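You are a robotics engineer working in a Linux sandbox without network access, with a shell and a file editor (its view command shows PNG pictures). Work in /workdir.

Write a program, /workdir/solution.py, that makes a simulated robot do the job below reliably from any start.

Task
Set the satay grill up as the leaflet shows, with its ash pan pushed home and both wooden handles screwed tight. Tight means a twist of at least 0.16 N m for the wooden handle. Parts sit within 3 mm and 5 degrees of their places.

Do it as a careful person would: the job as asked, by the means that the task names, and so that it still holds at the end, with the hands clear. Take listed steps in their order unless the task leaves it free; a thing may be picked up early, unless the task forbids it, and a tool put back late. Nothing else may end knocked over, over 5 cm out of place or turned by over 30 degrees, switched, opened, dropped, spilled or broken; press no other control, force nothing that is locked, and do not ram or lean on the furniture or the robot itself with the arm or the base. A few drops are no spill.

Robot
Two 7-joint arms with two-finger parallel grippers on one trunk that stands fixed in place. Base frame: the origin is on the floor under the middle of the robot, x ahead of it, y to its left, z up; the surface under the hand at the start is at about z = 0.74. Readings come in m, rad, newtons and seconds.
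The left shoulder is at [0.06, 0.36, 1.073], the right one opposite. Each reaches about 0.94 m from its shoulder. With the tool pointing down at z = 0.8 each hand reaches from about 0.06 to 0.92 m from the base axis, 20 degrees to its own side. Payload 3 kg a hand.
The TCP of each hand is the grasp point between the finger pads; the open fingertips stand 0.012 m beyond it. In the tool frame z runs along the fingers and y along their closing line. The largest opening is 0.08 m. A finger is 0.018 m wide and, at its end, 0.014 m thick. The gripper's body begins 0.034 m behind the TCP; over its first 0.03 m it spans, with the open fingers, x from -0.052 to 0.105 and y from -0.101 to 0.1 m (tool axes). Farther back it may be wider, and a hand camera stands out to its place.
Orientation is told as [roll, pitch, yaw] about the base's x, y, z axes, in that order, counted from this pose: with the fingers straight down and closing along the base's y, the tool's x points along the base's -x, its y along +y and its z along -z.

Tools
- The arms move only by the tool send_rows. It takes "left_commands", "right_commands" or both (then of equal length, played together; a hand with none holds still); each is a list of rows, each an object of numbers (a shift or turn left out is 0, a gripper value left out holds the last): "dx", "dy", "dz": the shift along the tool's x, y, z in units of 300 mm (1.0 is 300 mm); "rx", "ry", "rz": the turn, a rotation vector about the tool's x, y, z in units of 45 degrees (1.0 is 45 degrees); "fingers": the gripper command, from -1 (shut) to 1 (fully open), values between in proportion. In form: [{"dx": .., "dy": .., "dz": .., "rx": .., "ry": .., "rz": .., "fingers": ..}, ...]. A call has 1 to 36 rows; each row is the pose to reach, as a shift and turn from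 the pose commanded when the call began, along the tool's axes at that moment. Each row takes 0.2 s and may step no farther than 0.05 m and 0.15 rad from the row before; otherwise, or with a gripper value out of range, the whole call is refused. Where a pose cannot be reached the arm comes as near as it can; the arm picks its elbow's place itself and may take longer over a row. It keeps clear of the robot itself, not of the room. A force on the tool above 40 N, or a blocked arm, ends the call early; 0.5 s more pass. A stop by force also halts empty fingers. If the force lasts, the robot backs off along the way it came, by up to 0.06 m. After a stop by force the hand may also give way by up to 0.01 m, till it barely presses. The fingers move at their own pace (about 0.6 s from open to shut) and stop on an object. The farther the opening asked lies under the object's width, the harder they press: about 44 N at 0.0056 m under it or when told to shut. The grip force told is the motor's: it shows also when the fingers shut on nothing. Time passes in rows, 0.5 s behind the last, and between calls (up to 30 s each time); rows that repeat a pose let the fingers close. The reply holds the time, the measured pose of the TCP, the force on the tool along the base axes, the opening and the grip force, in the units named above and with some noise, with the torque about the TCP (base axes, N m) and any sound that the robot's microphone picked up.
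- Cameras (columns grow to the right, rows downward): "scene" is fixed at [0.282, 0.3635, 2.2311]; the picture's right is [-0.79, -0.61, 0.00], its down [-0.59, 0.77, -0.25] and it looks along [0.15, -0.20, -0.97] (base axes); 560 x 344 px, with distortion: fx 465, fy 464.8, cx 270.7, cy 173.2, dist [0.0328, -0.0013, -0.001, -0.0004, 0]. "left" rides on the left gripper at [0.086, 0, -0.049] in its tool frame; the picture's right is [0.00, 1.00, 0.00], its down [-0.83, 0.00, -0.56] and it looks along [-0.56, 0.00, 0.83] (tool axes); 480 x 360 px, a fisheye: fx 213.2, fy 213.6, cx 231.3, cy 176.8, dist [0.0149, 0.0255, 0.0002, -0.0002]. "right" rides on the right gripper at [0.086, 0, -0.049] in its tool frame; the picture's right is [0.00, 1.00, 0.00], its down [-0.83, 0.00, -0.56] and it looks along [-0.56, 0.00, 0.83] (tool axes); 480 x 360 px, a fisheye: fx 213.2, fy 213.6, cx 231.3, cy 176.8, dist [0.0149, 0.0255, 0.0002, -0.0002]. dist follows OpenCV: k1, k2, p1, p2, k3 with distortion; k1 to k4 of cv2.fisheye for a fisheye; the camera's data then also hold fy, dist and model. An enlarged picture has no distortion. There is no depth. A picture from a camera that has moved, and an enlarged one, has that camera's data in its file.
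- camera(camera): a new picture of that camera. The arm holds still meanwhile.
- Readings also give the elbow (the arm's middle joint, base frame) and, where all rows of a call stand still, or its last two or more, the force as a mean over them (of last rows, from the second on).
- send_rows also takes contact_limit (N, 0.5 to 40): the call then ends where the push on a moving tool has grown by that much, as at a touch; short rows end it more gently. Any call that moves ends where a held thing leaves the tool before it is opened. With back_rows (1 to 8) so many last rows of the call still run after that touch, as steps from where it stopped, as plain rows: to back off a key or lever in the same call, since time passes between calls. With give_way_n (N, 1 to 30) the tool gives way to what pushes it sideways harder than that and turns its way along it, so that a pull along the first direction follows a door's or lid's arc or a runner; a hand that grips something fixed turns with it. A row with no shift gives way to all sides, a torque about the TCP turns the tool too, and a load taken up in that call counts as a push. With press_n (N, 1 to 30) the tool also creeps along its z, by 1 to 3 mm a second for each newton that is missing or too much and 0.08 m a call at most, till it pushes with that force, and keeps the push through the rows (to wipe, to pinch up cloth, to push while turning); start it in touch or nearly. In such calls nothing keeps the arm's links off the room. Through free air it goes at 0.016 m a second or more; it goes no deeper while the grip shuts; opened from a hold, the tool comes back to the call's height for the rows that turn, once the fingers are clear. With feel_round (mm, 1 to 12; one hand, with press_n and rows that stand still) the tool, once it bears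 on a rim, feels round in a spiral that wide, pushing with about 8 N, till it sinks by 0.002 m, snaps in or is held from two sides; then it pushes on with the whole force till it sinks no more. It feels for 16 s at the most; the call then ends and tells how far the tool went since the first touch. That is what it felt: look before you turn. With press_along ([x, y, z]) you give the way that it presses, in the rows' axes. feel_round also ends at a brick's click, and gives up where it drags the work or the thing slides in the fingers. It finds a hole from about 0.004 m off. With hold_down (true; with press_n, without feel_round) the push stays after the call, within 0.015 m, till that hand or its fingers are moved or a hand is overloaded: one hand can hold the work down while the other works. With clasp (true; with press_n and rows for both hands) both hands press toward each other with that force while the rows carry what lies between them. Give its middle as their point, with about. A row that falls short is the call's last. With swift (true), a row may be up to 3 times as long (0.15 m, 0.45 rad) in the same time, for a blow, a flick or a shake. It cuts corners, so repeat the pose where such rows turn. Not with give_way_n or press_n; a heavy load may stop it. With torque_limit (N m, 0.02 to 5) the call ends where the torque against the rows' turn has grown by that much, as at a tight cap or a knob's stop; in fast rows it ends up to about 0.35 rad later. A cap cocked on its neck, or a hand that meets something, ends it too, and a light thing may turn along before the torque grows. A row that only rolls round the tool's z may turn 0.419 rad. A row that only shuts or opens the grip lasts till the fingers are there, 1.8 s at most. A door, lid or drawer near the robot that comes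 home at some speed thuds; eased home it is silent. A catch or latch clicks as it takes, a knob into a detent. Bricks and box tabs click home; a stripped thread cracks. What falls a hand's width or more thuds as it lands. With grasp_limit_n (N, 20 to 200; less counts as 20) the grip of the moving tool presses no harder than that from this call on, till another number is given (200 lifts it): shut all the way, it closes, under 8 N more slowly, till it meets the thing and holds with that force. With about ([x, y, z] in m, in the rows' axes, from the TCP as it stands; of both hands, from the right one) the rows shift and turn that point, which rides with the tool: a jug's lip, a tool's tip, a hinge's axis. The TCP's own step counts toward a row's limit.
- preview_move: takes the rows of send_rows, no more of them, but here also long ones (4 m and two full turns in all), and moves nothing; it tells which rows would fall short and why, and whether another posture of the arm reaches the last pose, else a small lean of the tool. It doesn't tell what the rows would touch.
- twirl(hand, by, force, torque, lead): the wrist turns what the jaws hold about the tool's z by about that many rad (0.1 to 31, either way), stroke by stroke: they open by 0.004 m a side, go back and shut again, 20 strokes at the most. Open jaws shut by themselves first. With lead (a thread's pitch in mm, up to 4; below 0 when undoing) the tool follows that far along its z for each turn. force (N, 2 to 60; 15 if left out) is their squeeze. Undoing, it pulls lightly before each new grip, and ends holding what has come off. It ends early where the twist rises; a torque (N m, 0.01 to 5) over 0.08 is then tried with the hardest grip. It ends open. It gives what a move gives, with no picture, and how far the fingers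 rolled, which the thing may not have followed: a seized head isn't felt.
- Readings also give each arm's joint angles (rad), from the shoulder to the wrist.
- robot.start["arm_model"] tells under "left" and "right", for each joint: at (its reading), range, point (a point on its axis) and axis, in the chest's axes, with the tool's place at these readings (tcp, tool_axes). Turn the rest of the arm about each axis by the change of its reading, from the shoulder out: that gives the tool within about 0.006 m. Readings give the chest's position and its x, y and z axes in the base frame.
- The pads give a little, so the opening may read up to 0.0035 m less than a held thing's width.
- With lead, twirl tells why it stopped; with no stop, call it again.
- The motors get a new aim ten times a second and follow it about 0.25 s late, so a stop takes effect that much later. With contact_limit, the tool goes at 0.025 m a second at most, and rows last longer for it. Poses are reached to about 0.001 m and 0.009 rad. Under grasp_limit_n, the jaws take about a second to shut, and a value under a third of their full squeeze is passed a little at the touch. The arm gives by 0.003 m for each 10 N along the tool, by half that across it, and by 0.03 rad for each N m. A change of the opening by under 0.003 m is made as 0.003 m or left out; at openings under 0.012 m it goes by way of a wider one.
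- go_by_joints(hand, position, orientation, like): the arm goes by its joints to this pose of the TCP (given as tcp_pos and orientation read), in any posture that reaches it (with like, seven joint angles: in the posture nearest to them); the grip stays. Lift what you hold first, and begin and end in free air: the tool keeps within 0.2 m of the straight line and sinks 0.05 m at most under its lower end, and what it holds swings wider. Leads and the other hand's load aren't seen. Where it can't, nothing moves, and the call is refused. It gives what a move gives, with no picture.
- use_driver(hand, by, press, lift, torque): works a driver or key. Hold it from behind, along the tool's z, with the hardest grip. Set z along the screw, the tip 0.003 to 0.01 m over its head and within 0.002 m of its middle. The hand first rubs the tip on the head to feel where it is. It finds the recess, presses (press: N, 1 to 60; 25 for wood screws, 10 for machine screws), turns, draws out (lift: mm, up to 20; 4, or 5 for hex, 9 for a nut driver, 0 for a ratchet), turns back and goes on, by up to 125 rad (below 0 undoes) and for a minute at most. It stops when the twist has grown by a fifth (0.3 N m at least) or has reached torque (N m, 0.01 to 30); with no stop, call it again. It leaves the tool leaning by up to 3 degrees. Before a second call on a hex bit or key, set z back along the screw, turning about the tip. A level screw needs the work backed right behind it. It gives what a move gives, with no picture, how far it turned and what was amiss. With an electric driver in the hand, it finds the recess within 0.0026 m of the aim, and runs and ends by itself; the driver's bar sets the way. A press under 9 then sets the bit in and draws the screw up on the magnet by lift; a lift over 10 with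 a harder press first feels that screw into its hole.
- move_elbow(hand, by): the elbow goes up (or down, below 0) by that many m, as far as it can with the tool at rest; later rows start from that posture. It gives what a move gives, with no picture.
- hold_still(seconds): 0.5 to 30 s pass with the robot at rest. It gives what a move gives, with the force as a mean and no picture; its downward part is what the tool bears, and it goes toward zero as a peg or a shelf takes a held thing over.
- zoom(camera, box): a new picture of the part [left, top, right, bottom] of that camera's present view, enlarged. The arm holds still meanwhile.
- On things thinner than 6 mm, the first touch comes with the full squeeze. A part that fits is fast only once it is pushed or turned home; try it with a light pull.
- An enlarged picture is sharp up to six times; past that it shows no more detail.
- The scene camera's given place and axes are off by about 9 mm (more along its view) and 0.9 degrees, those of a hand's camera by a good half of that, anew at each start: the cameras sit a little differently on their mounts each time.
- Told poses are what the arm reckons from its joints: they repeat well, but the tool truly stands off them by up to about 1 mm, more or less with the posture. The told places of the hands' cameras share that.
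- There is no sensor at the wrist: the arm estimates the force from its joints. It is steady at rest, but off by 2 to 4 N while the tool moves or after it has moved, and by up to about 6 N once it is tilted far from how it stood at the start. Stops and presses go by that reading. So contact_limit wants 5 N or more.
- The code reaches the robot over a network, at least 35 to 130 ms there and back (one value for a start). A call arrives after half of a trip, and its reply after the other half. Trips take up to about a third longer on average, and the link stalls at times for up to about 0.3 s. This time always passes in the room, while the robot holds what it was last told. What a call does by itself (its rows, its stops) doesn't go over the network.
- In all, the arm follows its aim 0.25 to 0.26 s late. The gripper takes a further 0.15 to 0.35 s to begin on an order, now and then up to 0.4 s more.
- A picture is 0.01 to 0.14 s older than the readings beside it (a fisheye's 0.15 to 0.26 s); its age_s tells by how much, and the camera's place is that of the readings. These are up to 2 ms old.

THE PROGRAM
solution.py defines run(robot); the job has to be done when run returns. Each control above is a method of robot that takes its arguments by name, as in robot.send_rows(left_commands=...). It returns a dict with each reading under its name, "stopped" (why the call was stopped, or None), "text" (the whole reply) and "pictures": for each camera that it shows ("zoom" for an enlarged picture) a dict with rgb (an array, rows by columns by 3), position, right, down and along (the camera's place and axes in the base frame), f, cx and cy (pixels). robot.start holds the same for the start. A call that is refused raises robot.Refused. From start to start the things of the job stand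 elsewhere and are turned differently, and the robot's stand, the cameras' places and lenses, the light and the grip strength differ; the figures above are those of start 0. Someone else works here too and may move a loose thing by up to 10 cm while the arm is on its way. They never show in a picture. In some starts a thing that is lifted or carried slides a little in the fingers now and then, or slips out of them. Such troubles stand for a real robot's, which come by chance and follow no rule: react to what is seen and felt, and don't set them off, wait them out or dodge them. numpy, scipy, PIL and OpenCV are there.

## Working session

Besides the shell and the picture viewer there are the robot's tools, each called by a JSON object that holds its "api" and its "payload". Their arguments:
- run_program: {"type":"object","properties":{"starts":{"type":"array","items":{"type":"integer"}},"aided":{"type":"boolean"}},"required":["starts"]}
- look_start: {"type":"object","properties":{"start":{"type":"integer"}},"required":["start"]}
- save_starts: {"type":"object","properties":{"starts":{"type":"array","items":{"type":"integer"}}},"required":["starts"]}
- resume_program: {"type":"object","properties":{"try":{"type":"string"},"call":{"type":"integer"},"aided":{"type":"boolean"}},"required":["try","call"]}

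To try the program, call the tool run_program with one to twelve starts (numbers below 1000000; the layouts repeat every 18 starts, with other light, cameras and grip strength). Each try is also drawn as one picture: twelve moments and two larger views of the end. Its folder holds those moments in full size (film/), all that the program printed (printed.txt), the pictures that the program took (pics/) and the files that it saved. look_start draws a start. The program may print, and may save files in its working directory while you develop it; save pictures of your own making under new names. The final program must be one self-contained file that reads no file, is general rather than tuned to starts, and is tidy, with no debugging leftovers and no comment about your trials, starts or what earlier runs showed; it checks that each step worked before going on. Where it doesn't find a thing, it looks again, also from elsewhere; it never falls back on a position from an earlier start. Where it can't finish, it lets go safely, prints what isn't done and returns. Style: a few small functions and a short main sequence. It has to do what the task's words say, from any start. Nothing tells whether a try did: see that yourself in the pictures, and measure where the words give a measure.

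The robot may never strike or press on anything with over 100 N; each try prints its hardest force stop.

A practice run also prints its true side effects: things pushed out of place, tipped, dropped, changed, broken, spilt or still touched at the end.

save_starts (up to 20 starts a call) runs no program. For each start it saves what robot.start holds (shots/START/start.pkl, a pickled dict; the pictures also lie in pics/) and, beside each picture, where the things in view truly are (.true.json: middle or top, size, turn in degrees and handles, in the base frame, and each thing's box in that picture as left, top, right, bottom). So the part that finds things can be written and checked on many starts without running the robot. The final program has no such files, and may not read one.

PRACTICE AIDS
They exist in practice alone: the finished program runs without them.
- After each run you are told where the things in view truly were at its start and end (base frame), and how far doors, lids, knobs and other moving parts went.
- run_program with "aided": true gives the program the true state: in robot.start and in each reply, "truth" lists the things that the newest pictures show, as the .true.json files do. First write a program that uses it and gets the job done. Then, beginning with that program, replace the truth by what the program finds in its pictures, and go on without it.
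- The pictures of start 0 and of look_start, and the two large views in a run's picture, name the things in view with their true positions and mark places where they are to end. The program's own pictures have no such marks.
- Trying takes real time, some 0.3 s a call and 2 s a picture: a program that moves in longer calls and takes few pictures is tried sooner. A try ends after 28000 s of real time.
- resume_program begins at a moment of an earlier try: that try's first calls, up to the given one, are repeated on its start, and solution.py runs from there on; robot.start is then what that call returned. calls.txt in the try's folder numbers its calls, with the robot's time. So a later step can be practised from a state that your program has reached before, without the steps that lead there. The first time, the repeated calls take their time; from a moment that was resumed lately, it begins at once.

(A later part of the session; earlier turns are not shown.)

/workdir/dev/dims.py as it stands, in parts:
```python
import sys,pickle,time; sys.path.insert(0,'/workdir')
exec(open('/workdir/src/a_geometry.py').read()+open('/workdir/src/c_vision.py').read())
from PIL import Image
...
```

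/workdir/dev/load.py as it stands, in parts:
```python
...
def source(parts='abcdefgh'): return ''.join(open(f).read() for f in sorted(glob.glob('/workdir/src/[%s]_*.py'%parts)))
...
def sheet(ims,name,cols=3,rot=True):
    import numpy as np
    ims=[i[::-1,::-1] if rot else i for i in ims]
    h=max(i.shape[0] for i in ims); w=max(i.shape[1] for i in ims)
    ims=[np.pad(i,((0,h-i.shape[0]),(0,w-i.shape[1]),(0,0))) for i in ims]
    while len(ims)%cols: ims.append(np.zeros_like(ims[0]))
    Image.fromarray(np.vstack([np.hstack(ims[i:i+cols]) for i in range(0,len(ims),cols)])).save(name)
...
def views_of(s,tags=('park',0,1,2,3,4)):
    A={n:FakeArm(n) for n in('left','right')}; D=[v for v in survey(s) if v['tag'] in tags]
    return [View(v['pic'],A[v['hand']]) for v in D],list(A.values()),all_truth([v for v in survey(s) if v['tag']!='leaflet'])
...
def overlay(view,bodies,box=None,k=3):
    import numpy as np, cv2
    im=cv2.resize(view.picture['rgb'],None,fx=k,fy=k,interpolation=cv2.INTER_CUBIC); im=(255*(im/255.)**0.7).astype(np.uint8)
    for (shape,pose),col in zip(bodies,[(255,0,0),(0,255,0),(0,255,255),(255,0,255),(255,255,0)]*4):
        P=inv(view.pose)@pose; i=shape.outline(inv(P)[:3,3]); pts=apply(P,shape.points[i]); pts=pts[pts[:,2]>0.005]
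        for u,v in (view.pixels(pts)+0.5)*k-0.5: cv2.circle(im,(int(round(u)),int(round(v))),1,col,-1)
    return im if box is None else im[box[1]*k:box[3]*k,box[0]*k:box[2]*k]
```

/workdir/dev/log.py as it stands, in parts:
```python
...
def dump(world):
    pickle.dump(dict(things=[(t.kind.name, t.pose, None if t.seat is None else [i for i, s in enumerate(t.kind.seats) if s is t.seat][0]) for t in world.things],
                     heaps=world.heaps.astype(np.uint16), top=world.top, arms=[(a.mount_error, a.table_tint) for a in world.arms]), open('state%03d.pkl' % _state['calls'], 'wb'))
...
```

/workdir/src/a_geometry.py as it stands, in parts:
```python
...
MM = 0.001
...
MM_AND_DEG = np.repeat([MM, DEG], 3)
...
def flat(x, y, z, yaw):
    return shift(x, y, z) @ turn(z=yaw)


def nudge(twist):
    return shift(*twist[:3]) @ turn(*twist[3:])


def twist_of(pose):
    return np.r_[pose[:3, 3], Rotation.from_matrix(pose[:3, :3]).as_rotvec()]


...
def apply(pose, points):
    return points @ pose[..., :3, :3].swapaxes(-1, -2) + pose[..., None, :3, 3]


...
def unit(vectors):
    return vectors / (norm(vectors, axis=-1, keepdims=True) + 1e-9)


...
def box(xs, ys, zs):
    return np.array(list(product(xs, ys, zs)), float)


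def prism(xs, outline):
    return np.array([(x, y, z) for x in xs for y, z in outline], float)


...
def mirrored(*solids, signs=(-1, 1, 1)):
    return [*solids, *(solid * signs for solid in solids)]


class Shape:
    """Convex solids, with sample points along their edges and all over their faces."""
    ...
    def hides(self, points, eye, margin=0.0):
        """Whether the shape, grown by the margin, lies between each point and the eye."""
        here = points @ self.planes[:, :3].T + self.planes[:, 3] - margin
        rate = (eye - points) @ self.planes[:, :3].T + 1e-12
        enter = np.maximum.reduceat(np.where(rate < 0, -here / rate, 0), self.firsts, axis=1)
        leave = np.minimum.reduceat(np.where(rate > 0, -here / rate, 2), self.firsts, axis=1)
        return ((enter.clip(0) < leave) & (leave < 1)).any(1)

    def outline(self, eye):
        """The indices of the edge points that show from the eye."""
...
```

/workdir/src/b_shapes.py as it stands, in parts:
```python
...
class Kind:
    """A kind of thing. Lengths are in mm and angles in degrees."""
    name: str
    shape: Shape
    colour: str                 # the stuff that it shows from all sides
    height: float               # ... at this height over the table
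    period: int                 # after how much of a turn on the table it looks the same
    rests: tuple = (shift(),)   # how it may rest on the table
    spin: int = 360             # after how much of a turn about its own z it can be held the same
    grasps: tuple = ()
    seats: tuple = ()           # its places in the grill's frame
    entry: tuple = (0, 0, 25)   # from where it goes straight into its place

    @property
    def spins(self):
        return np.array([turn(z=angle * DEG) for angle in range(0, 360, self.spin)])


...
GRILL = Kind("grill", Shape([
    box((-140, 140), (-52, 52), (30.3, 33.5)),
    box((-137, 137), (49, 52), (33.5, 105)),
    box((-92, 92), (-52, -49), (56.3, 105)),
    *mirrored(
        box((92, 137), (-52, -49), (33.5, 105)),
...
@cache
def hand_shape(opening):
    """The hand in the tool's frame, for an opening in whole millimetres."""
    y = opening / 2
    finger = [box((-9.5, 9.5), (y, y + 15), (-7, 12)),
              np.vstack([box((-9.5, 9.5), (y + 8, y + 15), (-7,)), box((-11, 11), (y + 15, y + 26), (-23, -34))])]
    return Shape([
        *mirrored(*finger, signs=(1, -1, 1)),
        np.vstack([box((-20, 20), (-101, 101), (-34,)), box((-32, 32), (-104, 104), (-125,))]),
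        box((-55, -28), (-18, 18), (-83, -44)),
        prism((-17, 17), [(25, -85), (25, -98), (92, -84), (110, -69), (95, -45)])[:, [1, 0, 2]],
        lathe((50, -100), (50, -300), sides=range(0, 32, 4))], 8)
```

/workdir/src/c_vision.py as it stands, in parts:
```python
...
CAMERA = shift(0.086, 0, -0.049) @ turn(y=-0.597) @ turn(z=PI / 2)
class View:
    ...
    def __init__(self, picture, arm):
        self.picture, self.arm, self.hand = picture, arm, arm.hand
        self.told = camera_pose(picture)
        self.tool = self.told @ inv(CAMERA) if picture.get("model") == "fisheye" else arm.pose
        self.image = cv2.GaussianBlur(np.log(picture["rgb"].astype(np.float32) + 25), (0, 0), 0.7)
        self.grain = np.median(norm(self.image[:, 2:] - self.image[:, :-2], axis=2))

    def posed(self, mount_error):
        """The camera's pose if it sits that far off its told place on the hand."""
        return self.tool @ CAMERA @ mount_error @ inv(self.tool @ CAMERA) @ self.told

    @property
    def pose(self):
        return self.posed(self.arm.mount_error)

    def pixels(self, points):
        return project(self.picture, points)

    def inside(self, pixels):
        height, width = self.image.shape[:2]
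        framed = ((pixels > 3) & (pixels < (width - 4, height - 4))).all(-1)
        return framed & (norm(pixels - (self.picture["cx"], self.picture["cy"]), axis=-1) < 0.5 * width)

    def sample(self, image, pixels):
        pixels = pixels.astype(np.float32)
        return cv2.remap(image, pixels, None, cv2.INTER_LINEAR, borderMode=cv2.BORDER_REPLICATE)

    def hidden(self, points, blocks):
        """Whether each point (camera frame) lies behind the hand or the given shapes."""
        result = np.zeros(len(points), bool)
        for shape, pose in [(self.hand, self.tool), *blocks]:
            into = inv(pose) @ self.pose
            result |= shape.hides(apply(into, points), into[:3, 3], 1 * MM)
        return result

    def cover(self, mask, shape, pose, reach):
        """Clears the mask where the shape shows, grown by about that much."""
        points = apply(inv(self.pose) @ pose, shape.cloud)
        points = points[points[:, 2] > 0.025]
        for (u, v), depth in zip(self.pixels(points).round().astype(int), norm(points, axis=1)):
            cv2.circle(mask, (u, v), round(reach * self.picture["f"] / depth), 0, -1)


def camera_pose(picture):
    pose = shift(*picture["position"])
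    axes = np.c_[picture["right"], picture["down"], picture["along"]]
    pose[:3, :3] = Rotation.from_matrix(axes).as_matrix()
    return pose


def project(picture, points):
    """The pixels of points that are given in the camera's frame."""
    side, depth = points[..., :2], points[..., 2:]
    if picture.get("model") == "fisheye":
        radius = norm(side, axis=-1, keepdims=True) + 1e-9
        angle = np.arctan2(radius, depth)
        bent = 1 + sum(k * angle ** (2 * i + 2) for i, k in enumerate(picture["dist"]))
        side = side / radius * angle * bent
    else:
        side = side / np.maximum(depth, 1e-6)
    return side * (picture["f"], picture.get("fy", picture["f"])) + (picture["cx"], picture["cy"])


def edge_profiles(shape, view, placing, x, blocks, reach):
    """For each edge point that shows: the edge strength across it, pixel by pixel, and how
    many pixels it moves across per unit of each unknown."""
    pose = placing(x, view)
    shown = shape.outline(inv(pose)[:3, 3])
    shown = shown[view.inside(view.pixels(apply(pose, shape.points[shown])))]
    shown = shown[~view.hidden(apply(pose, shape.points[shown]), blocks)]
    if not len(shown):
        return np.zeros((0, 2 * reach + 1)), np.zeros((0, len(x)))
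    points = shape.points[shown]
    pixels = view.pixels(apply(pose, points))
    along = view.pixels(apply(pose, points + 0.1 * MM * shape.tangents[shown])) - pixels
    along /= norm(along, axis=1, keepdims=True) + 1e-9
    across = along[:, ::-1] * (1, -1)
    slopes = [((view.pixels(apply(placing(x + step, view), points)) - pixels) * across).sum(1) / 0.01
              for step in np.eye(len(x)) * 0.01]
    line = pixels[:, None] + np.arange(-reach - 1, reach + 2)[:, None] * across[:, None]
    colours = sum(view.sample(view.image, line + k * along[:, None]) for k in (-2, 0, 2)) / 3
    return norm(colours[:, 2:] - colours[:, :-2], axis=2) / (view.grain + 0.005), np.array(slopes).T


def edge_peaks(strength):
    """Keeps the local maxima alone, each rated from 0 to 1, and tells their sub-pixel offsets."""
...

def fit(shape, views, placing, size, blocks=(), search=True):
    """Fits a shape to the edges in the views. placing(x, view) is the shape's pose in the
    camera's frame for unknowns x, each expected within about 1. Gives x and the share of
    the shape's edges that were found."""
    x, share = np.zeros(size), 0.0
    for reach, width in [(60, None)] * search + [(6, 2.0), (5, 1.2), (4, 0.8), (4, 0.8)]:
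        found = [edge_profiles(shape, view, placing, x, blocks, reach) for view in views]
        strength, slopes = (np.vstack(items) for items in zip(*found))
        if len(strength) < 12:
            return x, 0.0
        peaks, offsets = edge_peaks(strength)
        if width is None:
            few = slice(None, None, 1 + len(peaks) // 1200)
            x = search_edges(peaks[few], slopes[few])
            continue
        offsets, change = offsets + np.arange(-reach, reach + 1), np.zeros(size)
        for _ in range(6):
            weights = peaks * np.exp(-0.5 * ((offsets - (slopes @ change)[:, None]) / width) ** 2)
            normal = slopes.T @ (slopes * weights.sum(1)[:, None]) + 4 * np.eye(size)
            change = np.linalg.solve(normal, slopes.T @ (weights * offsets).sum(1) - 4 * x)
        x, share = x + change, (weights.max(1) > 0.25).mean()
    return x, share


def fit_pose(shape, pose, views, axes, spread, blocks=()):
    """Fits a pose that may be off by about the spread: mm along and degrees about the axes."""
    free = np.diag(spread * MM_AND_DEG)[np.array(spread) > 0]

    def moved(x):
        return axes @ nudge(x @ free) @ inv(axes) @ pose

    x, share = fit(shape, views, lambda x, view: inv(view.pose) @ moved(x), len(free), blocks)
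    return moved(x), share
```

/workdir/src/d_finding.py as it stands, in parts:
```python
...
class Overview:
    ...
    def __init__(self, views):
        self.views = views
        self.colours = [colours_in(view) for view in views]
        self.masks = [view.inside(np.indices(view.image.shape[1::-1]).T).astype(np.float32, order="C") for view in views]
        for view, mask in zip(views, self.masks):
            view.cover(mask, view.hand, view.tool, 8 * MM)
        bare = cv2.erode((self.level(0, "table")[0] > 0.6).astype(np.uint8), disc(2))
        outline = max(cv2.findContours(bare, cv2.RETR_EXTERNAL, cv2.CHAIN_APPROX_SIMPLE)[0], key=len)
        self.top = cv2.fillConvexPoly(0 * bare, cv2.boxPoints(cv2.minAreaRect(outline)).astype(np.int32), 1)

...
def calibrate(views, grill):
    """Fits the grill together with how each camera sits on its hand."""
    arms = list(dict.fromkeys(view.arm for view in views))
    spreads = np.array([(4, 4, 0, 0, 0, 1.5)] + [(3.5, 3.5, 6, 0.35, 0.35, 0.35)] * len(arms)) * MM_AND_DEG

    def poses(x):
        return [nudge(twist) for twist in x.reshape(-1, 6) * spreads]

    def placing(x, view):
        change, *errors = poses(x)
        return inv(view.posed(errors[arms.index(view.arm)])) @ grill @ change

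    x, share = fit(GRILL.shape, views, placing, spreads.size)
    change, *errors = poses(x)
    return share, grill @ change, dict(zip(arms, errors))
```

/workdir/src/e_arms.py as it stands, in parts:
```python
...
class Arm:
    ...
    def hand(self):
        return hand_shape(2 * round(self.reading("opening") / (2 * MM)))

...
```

View /workdir/pics/a.png

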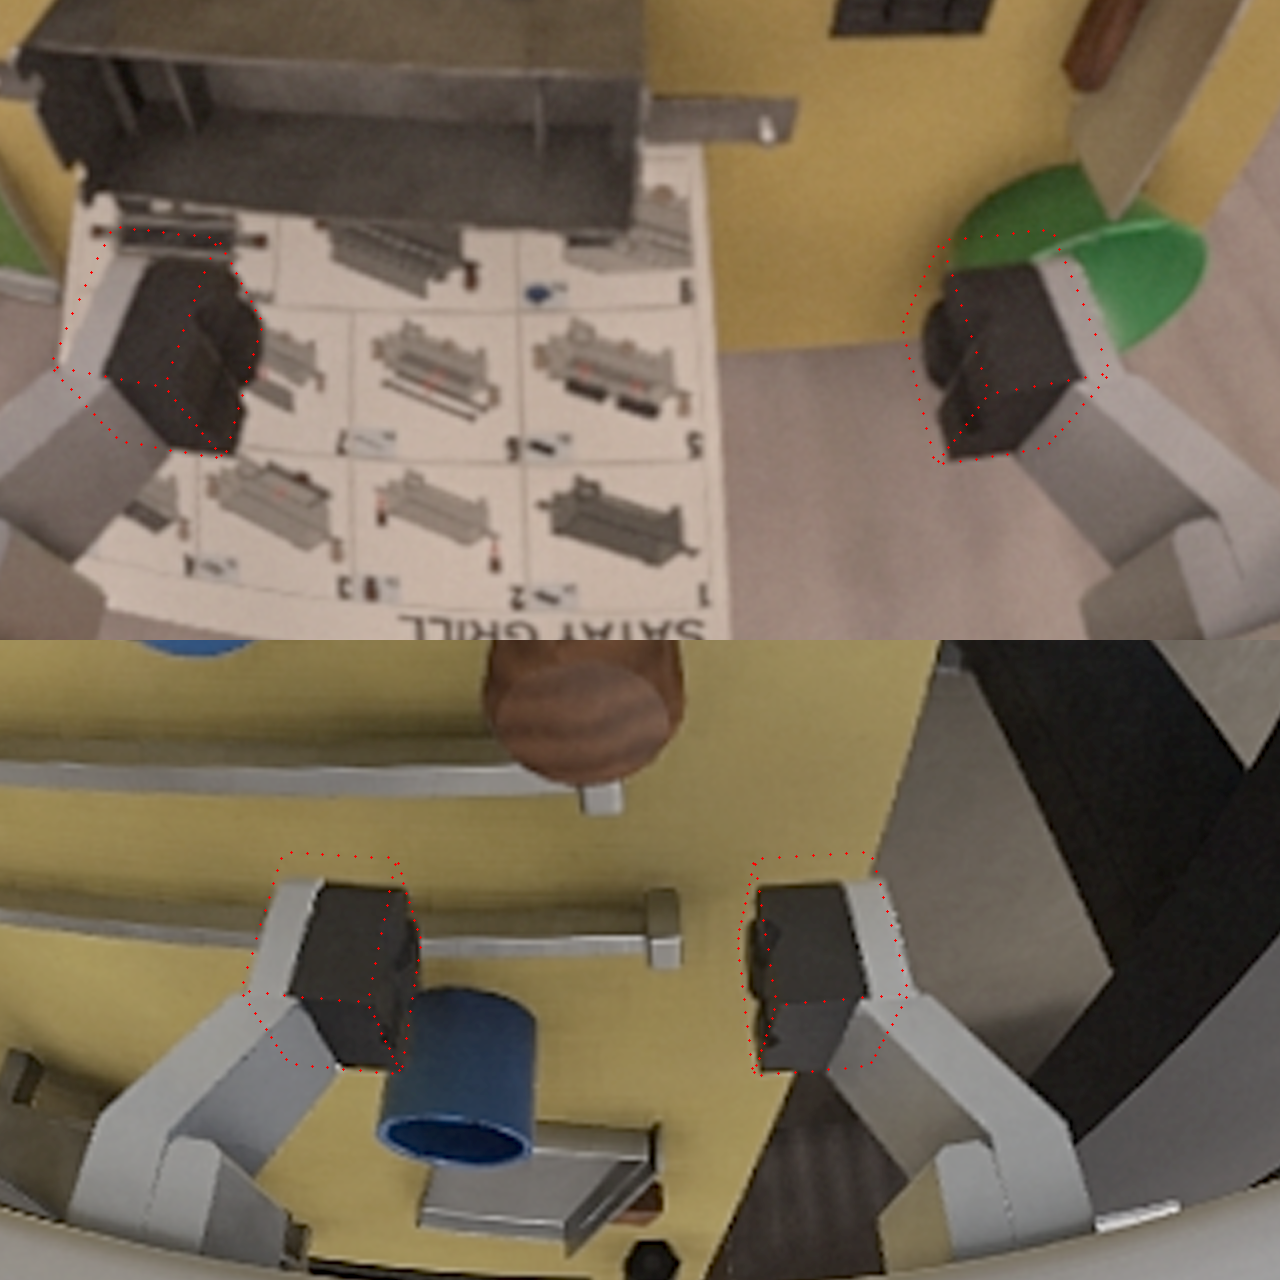

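```bash
cd /workdir && cat > /tmp/f2.py <<'EOF'
exec(open('/workdir/dev/load.py').read()); exec(source('abcde'))
np.set_printoptions(suppress=True,linewidth=200,precision=2)
import os
if not os.path.exists('dev/cal2.pkl'):
    C={}
    for s in range(18):
        V,A,T=views_of(s); G=[x[2] for x in T if x[0]=='grill'][0]
        q,G,E=calibrate(V,G); C[s]=(G,[E[a] for a in A])
    pickle.dump(C,open('dev/cal2.pkl','wb'))
C=pickle.load(open('dev/cal2.pkl','rb'))
TIPS=Shape(mirrored(box((-8.75,8.75),(40.5,50),(-8,9)),signs=(1,-1,1)),2)
nohand=Shape([box((0,1),(0,1),(-500,-499))])
R=[];ims=[]
for s in range(18):
    V,A,T=views_of(s)
    for a,e in zip(A,C[s][1]):
        a.mount_error=e; W=[v for v in V if v.arm is a]
        for v in W: v.hand=nohand
        sp=np.array([2,2,2,.3,.3,.3])*MM_AND_DEG
        x,q=fit(TIPS,W,lambda x,v: inv(v.pose)@v.tool@nudge(x*sp),6)
        R.append(np.r_[x*sp/MM_AND_DEG,q,twist_of(e)/MM_AND_DEG])
        if s in(0,5): ims.append(overlay(W[1],[(TIPS,W[1].tool@nudge(x*sp))],(80,230,400,320),5))
R=np.array(R); print(R[:12]); print(R.mean(0)); print(R.std(0))
sheet(ims,'pics/a.png',1,False)
EOF
time python /tmp/f2.py
```

```text
[[  0.36   1.05   1.38   0.08  -0.02  -0.02   0.59   0.78   3.59   2.19  -0.16   0.13   0.12]
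 [ -0.75   1.19   1.56  -0.04   0.04   0.03   0.71   5.86  -1.98 -13.42   0.29   0.28   0.02]
 [ -0.28   0.41   1.02   0.     0.03   0.     0.7    5.27  -0.49  -4.3    0.03   0.1   -0.51]
 [ -1.4    0.54   1.18   0.05   0.01  -0.07   0.64  -2.45  -1.79   3.59   0.41  -0.19   0.17]
 [  0.45  -0.23   1.23  -0.08   0.01   0.06   0.72   0.07   4.93  -0.92   0.31  -0.32   0.03]
 [ -0.64  -0.28   1.14   0.07  -0.01  -0.06   0.69  -5.39  -0.77  -1.45   0.27   0.16   0.1 ]
 [ -1.02   0.17   0.78  -0.02   0.03   0.01   0.71   4.5   -1.39  -6.26  -0.38   0.22   0.1 ]
 [ -1.27   0.56  -0.02   0.02   0.02   0.04   0.7    1.74   1.04  -6.62   0.71   0.08   0.22]
 [ -0.6   -0.41   2.36   0.07  -0.    -0.02   0.71   2.74   3.39   7.59  -0.38  -0.39  -0.07]
 [ -1.28   0.62   2.81   0.04   0.04  -0.07   0.78  -0.78  -0.29  -0.06   0.07   0.04  -0.41]
 [  0.11   0.42   1.66   0.01   0.05   0.     0.71   5.38  -2.21 -10.77   0.    -0.42   0.01]
 [ -0.73   0.04   2.08   0.02   0.06   0.01   0.73   3.     0.6   -6.77  -0.1    0.31  -0.11]]
[-0.58  0.33  1.61  0.    0.02  0.01  0.69  0.36  0.45 -2.93 -0.09  0.12 -0.03]
[0.64 0.59 0.82 0.05 0.03 0.04 0.05 2.94 3.22 6.11 0.32 0.25 0.29]
real	0m30.922s
user	0m57.168s
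sys	0m0.660s
```

View /workdir/pics/a.png

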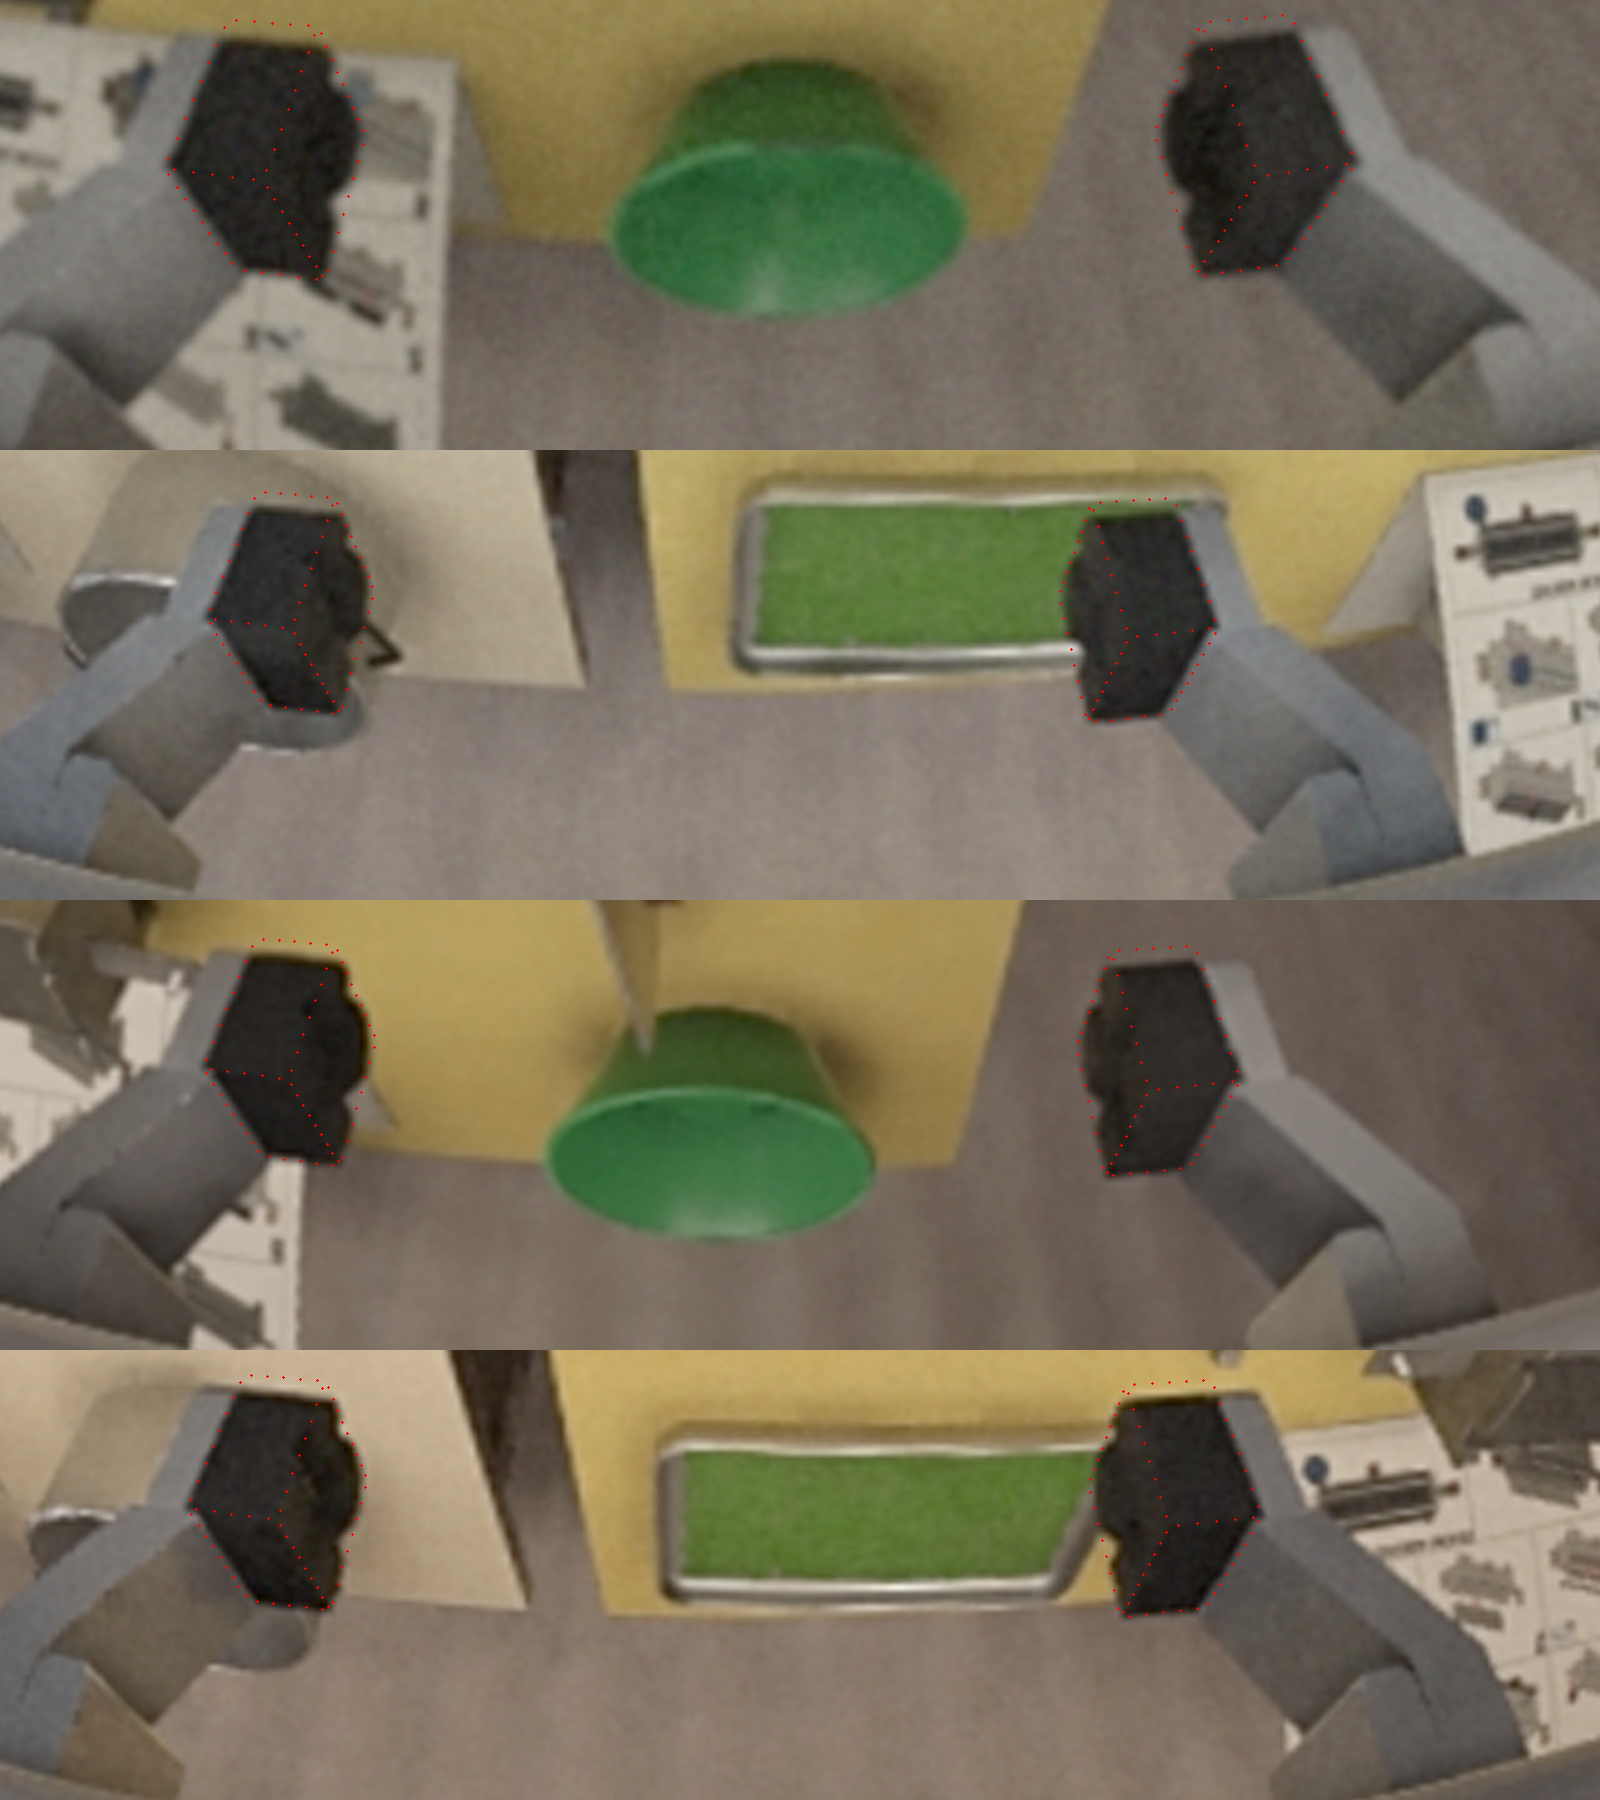

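```bash
cd /workdir && cat > dev/refine.py <<'EOF'
def refine(shape, groups, fields, nuisance, rounds=((2.0,6),(1.2,5),(0.8,4),(0.8,4)), prior=2.0):
    """groups: list of lists of (view, pose, blocks); fields: {name: displacement per mm for each shape point}; nuisance: twist spreads (shape frame) per group"""
    names=list(fields); F=np.array([fields[n] for n in names],float)*MM; free=np.diag(np.array(nuisance)*MM_AND_DEG)[np.array(nuisance)>0]; m=len(free); k=len(names)
    p=np.zeros(k); X=np.zeros((len(groups),m))
    for width,reach in rounds:
        rows=[]
        for g,group in enumerate(groups):
            for view,pose,blocks in group:
                P=inv(view.pose)@pose@nudge(X[g]@free); i=shape.outline(inv(P)[:3,3]); pts=shape.points+np.tensordot(p,F,1)
                i=i[view.inside(view.pixels(apply(P,pts[i])))]
                for sh,bp in blocks:
                    into=inv(bp)@view.pose; i=i[~sh.hides(apply(into@P,pts[i]),into[:3,3],MM)]
                if not len(i): continue
                px=view.pixels(apply(P,pts[i])); al=unit(view.pixels(apply(P,pts[i]+0.1*MM*shape.tangents[i]))-px); ac=al[:,::-1]*(1,-1)
                J=np.zeros((len(i),k+m*len(groups)))
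                for a in range(k): J[:,a]=((view.pixels(apply(P,pts[i]+0.01*F[a][i]))-px)*ac).sum(1)/0.01
                for a in range(m): J[:,k+g*m+a]=((view.pixels(apply(P@nudge(0.01*free[a]),pts[i]))-px)*ac).sum(1)/0.01
                line=px[:,None]+np.arange(-reach-1,reach+2)[:,None]*ac[:,None]
                col=sum(view.sample(view.image,line+kk*al[:,None]) for kk in(-2,0,2))/3
                rows.append((norm(col[:,2:]-col[:,:-2],axis=2)/(view.grain+0.005),J))
        st,J=(np.vstack(x) for x in zip(*rows)); peaks,off=edge_peaks(st); off=off+np.arange(-reach,reach+1)
        x=np.r_[p,X.ravel()]; lam=np.r_[np.full(k,4/prior**2),np.full(X.size,4.)]; ch=0*x
        for _ in range(6):
            w=peaks*np.exp(-0.5*((off-(J@ch)[:,None])/width)**2); N=J.T@(J*w.sum(1)[:,None])+np.diag(lam)
            ch=np.linalg.solve(N,J.T@(w*off).sum(1)-lam*x)
        x=x+ch; p,X=x[:k],x[k:].reshape(X.shape)
    sd=np.sqrt(np.diag(inv(N)))[:k]
    print('share %.2f'%(w.max(1)>0.25).mean(),' '.join('%s %+.2f(%.2f)'%t for t in zip(names,p,sd)))
    return X@free/MM_AND_DEG
def level(shape,axis,value,sym=False,where=True):
    c=shape.points[:,axis]/MM; d=np.zeros_like(shape.points); on=(abs((abs(c) if sym else c)-value)<0.05)&where
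    d[on,axis]=np.sign(c[on]) if sym else 1; return d
def radial(shape,value,where=True):
    r=norm(shape.points[:,:2],axis=1)/MM; d=np.zeros_like(shape.points); on=(abs(r-value)<0.2)&where
    d[on,:2]=unit(shape.points[on,:2]); return d
EOF
cat > /tmp/f3.py <<'EOF'
exec(open('/workdir/dev/load.py').read()); exec(source('abcde')); exec(open('dev/refine.py').read())
np.set_printoptions(suppress=True,linewidth=200,precision=2)
C=pickle.load(open('dev/cal2.pkl','rb'))
TIPS=Shape(mirrored(box((-8.75,8.75),(41,50),(-6.4,8.8)),signs=(1,-1,1)),2)
G=[]
for s in range(18):
    V,A,T=views_of(s)
    for a,e in zip(A,C[s][1]):
        a.mount_error=e; G.append([(v,v.tool,[]) for v in V if v.arm is a][::2])
S=TIPS
X=refine(S,G,dict(xf=level(S,0,8.75),xb=level(S,0,-8.75),yi=level(S,1,41,True),yo=level(S,1,50,True),z0=level(S,2,-6.4),z1=level(S,2,8.8)),(1,1,1,0,0,0),rounds=((3,8),(2,6),(1.2,5),(0.8,4),(0.8,4)))
print(X.mean(0),X.std(0))
X=refine(S,G,dict(x=level(S,0,8.75,True),yi=level(S,1,41,True),yo=level(S,1,50,True),z0=level(S,2,-6.4),z1=level(S,2,8.8)),(1,1,1,0,0,0),rounds=((3,8),(2,6),(1.2,5),(0.8,4),(0.8,4)))
print(X.mean(0),X.std(0))
EOF
time python /tmp/f3.py
```

```text
share 0.73 xf -0.10(0.44) xb -0.84(0.54) yi -0.13(0.23) yo -0.42(0.27) z0 +0.06(0.26) z1 +1.94(0.35)
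[-0.01  0.32  0.01  0.    0.    0.  ] [0.59 0.59 0.79 0.   0.   0.  ]
share 0.73 x +0.32(0.02) yi -0.34(0.04) yo -0.68(0.05) z0 -0.17(0.09) z1 +1.61(0.10)
[-0.01  0.32  0.01  0.    0.    0.  ] [0.6  0.59 0.8  0.   0.   0.  ]
real	0m4.404s
user	0m5.898s
sys	0m0.479s
```

```bash
cd /workdir && cat >> /tmp/f3.py <<'EOF'
S2=Shape(mirrored(box((-9.07,9.07),(40.66,49.32),(-6.57,10.4)),signs=(1,-1,1)),2)
sheet([overlay(G[g][0][0],[(S,G[g][0][1]@nudge(X[g]*MM_AND_DEG)),(S2,G[g][0][1]@nudge(X[g]*MM_AND_DEG))],(80,230,400,320),5) for g in (0,11)],'pics/a.png',1,False)
EOF
time python /tmp/f3.py
```

```text
share 0.73 xf -0.10(0.44) xb -0.84(0.54) yi -0.13(0.23) yo -0.42(0.27) z0 +0.06(0.26) z1 +1.94(0.35)
[-0.01  0.32  0.01  0.    0.    0.  ] [0.59 0.59 0.79 0.   0.   0.  ]
share 0.73 x +0.32(0.02) yi -0.34(0.04) yo -0.68(0.05) z0 -0.17(0.09) z1 +1.61(0.10)
[-0.01  0.32  0.01  0.    0.    0.  ] [0.6  0.59 0.8  0.   0.   0.  ]
real	0m5.094s
user	0m6.479s
sys	0m0.594s
```

View /workdir/pics/a.png

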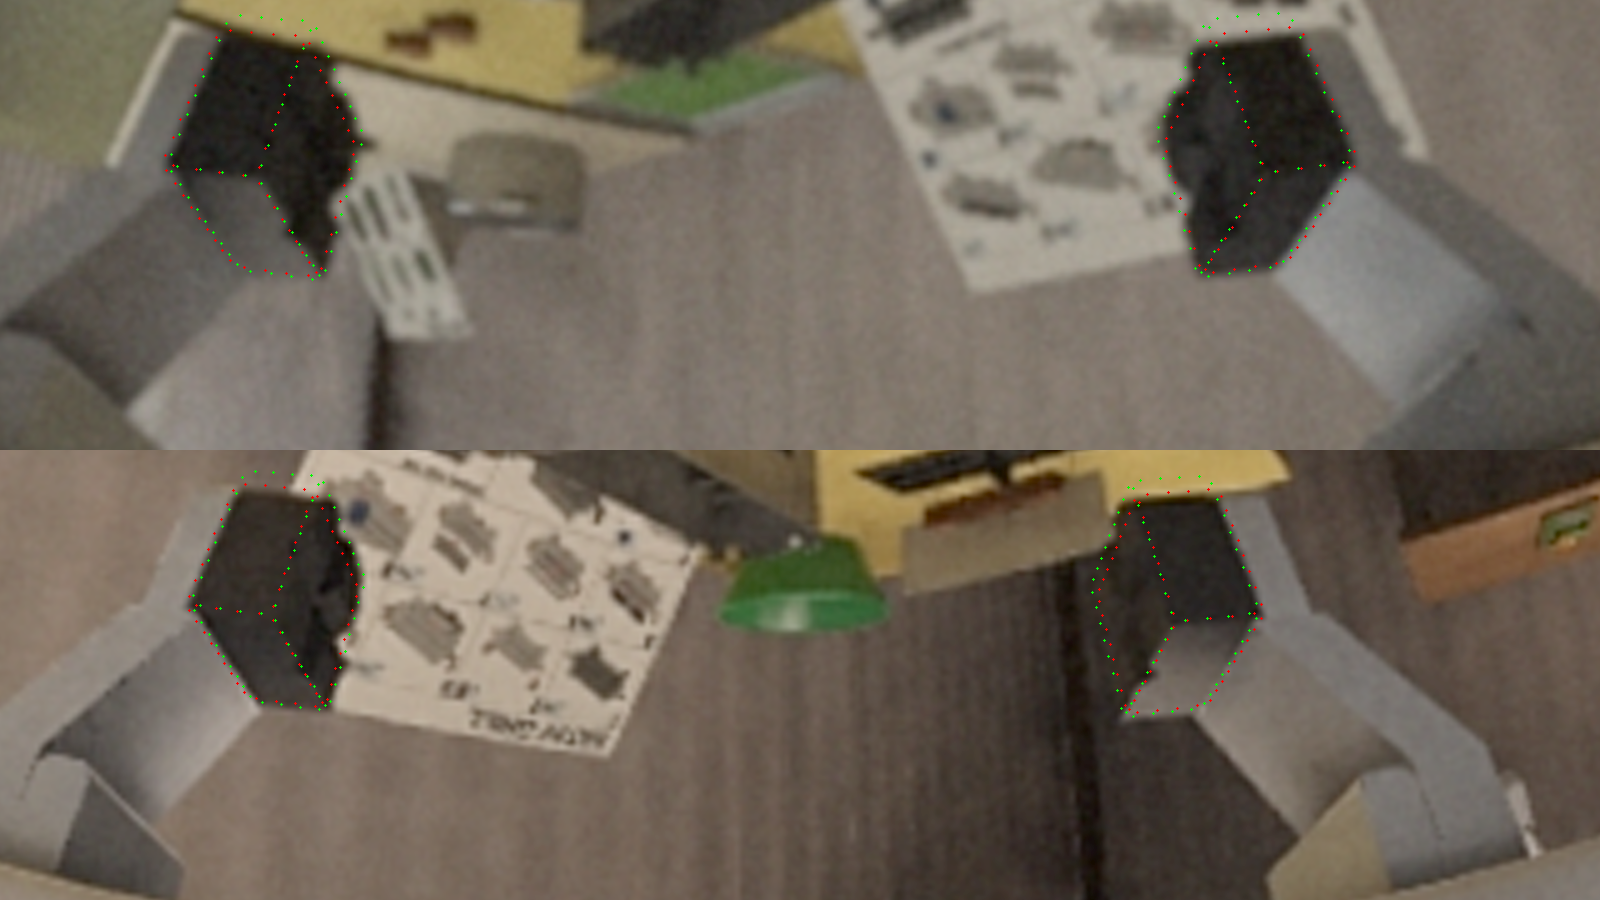

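```bash
cd /workdir && cat > /tmp/f3.py <<'EOF'
exec(open('/workdir/dev/load.py').read()); exec(source('abcde')); exec(open('dev/refine.py').read())
np.set_printoptions(suppress=True,linewidth=200,precision=2)
C=pickle.load(open('dev/cal2.pkl','rb'))
G=[]
for s in range(18):
    V,A,T=views_of(s)
    for a,e in zip(A,C[s][1]):
        a.mount_error=e; G.append([(v,v.tool,[]) for v in V if v.arm is a])
def mk(x,yi,yo,z0,zf,zb): return Shape(mirrored(prism((yi,yo),[(x,z0),(x,zf),(-x,zb),(-x,z0)])[:,[1,0,2]],signs=(1,-1,1)),2)
S=mk(9,40.7,49.4,-6.5,8,10.5); P=S.points/MM; top=P[:,2]>7.9+(9-P[:,0])/18*2.5
zf=0*P; zf[top,2]=(P[top,0]+9)/18; zb=0*P; zb[top,2]=(9-P[top,0])/18
X=refine(S,G,dict(x=level(S,0,9,True),yi=level(S,1,40.7,True),yo=level(S,1,49.4,True),z0=level(S,2,-6.5),zf=zf,zb=zb),(1,1,1,0,0,0),rounds=((2,6),(1.2,5),(0.8,4),(0.8,4)))
print(X.mean(0),X.std(0))
sheet([overlay(G[g][0][0],[(S,G[g][0][1]@nudge(X[g]*MM_AND_DEG))],(80,230,400,320),5) for g in (0,11)],'pics/a.png',1,False)
EOF
time python /tmp/f3.py
```

```text
share 0.74 x -0.05(0.02) yi -0.13(0.04) yo -0.07(0.05) z0 -0.09(0.09) zf +0.07(0.10) zb +0.93(0.11)
[0.02 0.34 0.01 0.   0.   0.  ] [0.6  0.58 0.81 0.   0.   0.  ]
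real	0m4.741s
user	0m5.177s
sys	0m0.787s
```

```bash
cd /workdir && python - <<'EOF'
p='src/c_vision.py'; s=open(p).read()
s=s.replace('''        """Whether each point (camera frame) lies behind the hand or the given shapes."""
        result = np.zeros(len(points), bool)
        for shape, pose in [(self.hand, self.tool), *blocks]:''','''        """Whether each point (camera frame) lies behind one of the given shapes."""
        result = np.zeros(len(points), bool)
        for shape, pose in blocks:''')
s=s.replace('''        self.picture, self.arm, self.hand = picture, arm, arm.hand
        self.told = camera_pose(picture)
        self.tool = self.told @ inv(CAMERA) if picture.get("model") == "fisheye" else arm.pose
''','''        self.picture, self.arm, self.told = picture, arm, camera_pose(picture)
        self.tool = self.told @ inv(CAMERA)
        self.hand = arm.hand, self.tool
''')
s=s.replace('''    def posed(self, mount_error):
        """The camera's pose if it sits that far off its told place on the hand."""
        return self.tool @ CAMERA @ mount_error @ inv(self.tool @ CAMERA) @ self.told

    @property
    def pose(self):
        return self.posed(self.arm.mount_error)
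''','''    @property
    def pose(self):
        return self.told @ self.arm.mount_error
''')
s=s.replace('''    side, depth = points[..., :2], points[..., 2:]
    if picture.get("model") == "fisheye":
        radius = norm(side, axis=-1, keepdims=True) + 1e-9
        angle = np.arctan2(radius, depth)
        bent = 1 + sum(k * angle ** (2 * i + 2) for i, k in enumerate(picture["dist"]))
        side = side / radius * angle * bent
    else:
        side = side / np.maximum(depth, 1e-6)
    return side * (picture["f"], picture.get("fy", picture["f"])) + (picture["cx"], picture["cy"])
''','''    angle = np.arctan2(norm(points[..., :2], axis=-1, keepdims=True), points[..., 2:])
    bent = 1 + sum(k * angle ** (2 * i + 2) for i, k in enumerate(picture["dist"]))
    return unit(points[..., :2]) * angle * bent * (picture["f"], picture["fy"]) + (picture["cx"], picture["cy"])
''')
s=s.replace("def edge_profiles(shape, view, placing, x, blocks, reach):","def edge_profiles(shape, view, placing, blocks, x, reach):")
s=s.replace('''def fit(shape, views, placing, size, blocks=(), search=True):
    """Fits a shape to the edges in the views. placing(x, view) is the shape's pose in the
    camera's frame for unknowns x, each expected within about 1. Gives x and the share of
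    the shape's edges that were found."""
    x, share = np.zeros(size), 0.0
    for reach, width in [(60, None)] * search + [(6, 2.0), (5, 1.2), (4, 0.8), (4, 0.8)]:
        found = [edge_profiles(shape, view, placing, x, blocks, reach) for view in views]
''','''def fit(sights, size):
    """Fits shapes to the edges in pictures. A sight is a shape, a view, placing(x, view) and what
    may hide the shape. The placing is the shape's pose in the camera's frame for unknowns x, each
    expected within about 1. Gives x and the share of the edges that were found."""
    x, share = np.zeros(size), 0.0
    for reach, width in [(60, None), (6, 2.0), (5, 1.2), (4, 0.8), (4, 0.8)]:
        found = [edge_profiles(*sight, x, reach) for sight in sights]
''')
s=s.replace('''    x, share = fit(shape, views, lambda x, view: inv(view.pose) @ moved(x), len(free), blocks)
''','''    def placing(x, view):
        return inv(view.pose) @ moved(x)

    x, share = fit([(shape, view, placing, [view.hand, *blocks]) for view in views], len(free))
''')
open(p,'w').write(s)
p='src/d_finding.py'; s=open(p).read()
s=s.replace("view.cover(mask, view.hand, view.tool, 8 * MM)","view.cover(mask, *view.hand, 8 * MM)")
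s=s.replace('''    """Fits the grill together with how each camera sits on its hand."""''','''    """Fits the grill and the open fingertips together with how each camera sits on its hand."""''')
s=s.replace('''    def placing(x, view):
        change, *errors = poses(x)
        return inv(view.posed(errors[arms.index(view.arm)])) @ grill @ change

    x, share = fit(GRILL.shape, views, placing, spreads.size)
''','''    def tool_placing(x, view):
        return inv(CAMERA @ poses(x)[1 + arms.index(view.arm)])

    def grill_placing(x, view):
        return tool_placing(x, view) @ inv(view.tool) @ grill @ poses(x)[0]

    x, share = fit([(GRILL.shape, view, grill_placing, [view.hand]) for view in views]
                   + [(FINGERTIPS, view, tool_placing, []) for view in views], spreads.size)
''')
open(p,'w').write(s)
p='src/b_shapes.py'; s=open(p).read()
s=s.replace('''

@cache
def hand_shape''','''FINGERTIPS = Shape(mirrored(prism((40.6, 49.35), [(9, -6.6), (9, 8.1), (-9, 11.4), (-9, -6.6)])[:, [1, 0, 2]],
                            signs=(1, -1, 1)), 2)


@cache
def hand_shape''')
open(p,'w').write(s)
EOF
cat > /tmp/f4.py <<'EOF'
exec(open('/workdir/dev/load.py').read()); exec(source('abcde'))
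np.set_printoptions(suppress=True,linewidth=200,precision=2)
C=pickle.load(open('dev/cal2.pkl','rb')); R=[]; rng=np.random.default_rng(1); out={}
for s in range(18):
    V,A,T=views_of(s); G0=[x[2] for x in T if x[0]=='grill'][0]
    q,G,E=calibrate(V,G0@flat(*rng.normal(0,0.005,2),0,rng.normal(0,0.03)))
    d=[twist_of(inv(CAMERA@E[a]@inv(CAMERA))@CAMERA@e@inv(CAMERA))/MM_AND_DEG for a,e in zip(A,C[s][1])]
    out[s]=(G,[E[a] for a in A])
    print(s,'%.2f'%q,(G-G0)[:2,3]*1000,(C[s][0]-G0)[:2,3]*1000,d[0],d[1]); R+=d
print(np.mean(R,0),np.std(R,0)); pickle.dump(out,open('dev/cal3.pkl','wb'))
EOF
time python /tmp/f4.py
```

```text
0 0.75 [-0.41  0.71] [-0.23  0.61] [ 0.63  1.06 -0.17  0.12 -0.08  0.09] [-0.07  1.24  0.05  0.14  0.    0.1 ]
1 0.76 [0.82 0.28] [0.87 0.1 ] [ 0.21  0.41 -0.48  0.03  0.01  0.04] [-0.64  0.58 -0.47  0.09  0.14  0.07]
2 0.78 [-0.5   0.44] [-0.23  0.5 ] [ 0.7  -0.22 -0.27 -0.04 -0.06 -0.01] [-0.02 -0.24 -0.43 -0.02  0.04  0.02]
3 0.80 [0.13 0.62] [0.13 0.54] [-0.34  0.21 -0.76 -0.    0.11  0.01] [-0.57  0.6  -1.61  0.12  0.22  0.06]
4 0.79 [-0.11  0.98] [-0.28  0.66] [-0.03 -0.35  0.69 -0.02 -0.06  0.  ] [-0.58  0.62  1.14  0.04 -0.02  0.06]
5 0.81 [0.46 0.61] [0.42 0.44] [ 0.4   0.4   0.22  0.04 -0.06  0.05] [-0.1   0.06  0.45 -0.01 -0.01  0.02]
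6 0.80 [-0.89 -0.22] [-0.92 -0.25] [-0.36 -0.04  0.44  0.    0.01  0.  ] [-0.99  0.59 -0.83  0.09  0.22  0.05]
7 0.78 [0.55 0.87] [0.62 0.52] [ 0.94 -0.31  0.46 -0.03 -0.18 -0.01] [-0.79  0.22  1.   -0.01  0.04  0.07]
8 0.78 [0.36 1.21] [0.6  0.98] [ 0.9   0.69  0.6   0.08 -0.2   0.08] [-0.17  0.96  0.4   0.09 -0.    0.1 ]
9 0.79 [-0.25  0.87] [-0.21  0.81] [-0.16  1.56  0.55  0.22 -0.03  0.12] [-0.62  0.67  0.24  0.08  0.07  0.04]
10 0.79 [ 0.3  -1.35] [ 0.17 -1.55] [ 0.55  0.66  1.24  0.07 -0.17  0.08] [-0.16  0.67  0.34  0.07 -0.02  0.05]
11 0.74 [0.97 0.08] [1.19 0.08] [ 0.37 -1.3  -1.68 -0.19  0.1  -0.09] [-0.11  0.27  0.72 -0.01 -0.04  0.06]
12 0.78 [0.53 0.98] [0.72 0.69] [ 0.08 -0.38  0.49 -0.02 -0.06 -0.02] [-0.38  1.56  1.67  0.15 -0.1   0.11]
13 0.79 [ 0.79 -0.05] [ 0.89 -0.35] [ 0.89  0.26 -0.26  0.02 -0.11  0.03] [-0.03 -0.48  0.47 -0.08 -0.03  0.01]
14 0.82 [-0.13  1.03] [-0.11  1.01] [-0.27  0.5  -0.64  0.04  0.09  0.04] [-0.1   0.66 -0.16  0.09  0.03  0.06]
15 0.72 [0.02 0.07] [0.13 0.12] [ 0.16  0.73 -0.41  0.07  0.01  0.04] [-0.17  0.4  -1.98  0.11  0.18  0.04]
16 0.77 [-0.04  1.29] [0.08 1.22] [ 0.02 -0.74 -0.29 -0.1   0.02 -0.05] [-0.5   0.48  0.11  0.05  0.07  0.05]
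17 0.80 [-0.29 -0.22] [-0.25 -0.25] [ 0.23  0.22  0.09  0.03 -0.05  0.02] [ 0.26  0.25  0.4   0.02 -0.06  0.02]
[-0.02  0.35  0.04  0.04  0.    0.04] [0.47 0.59 0.78 0.08 0.1  0.04]
real	0m24.931s
user	0m49.016s
sys	0m0.264s
```

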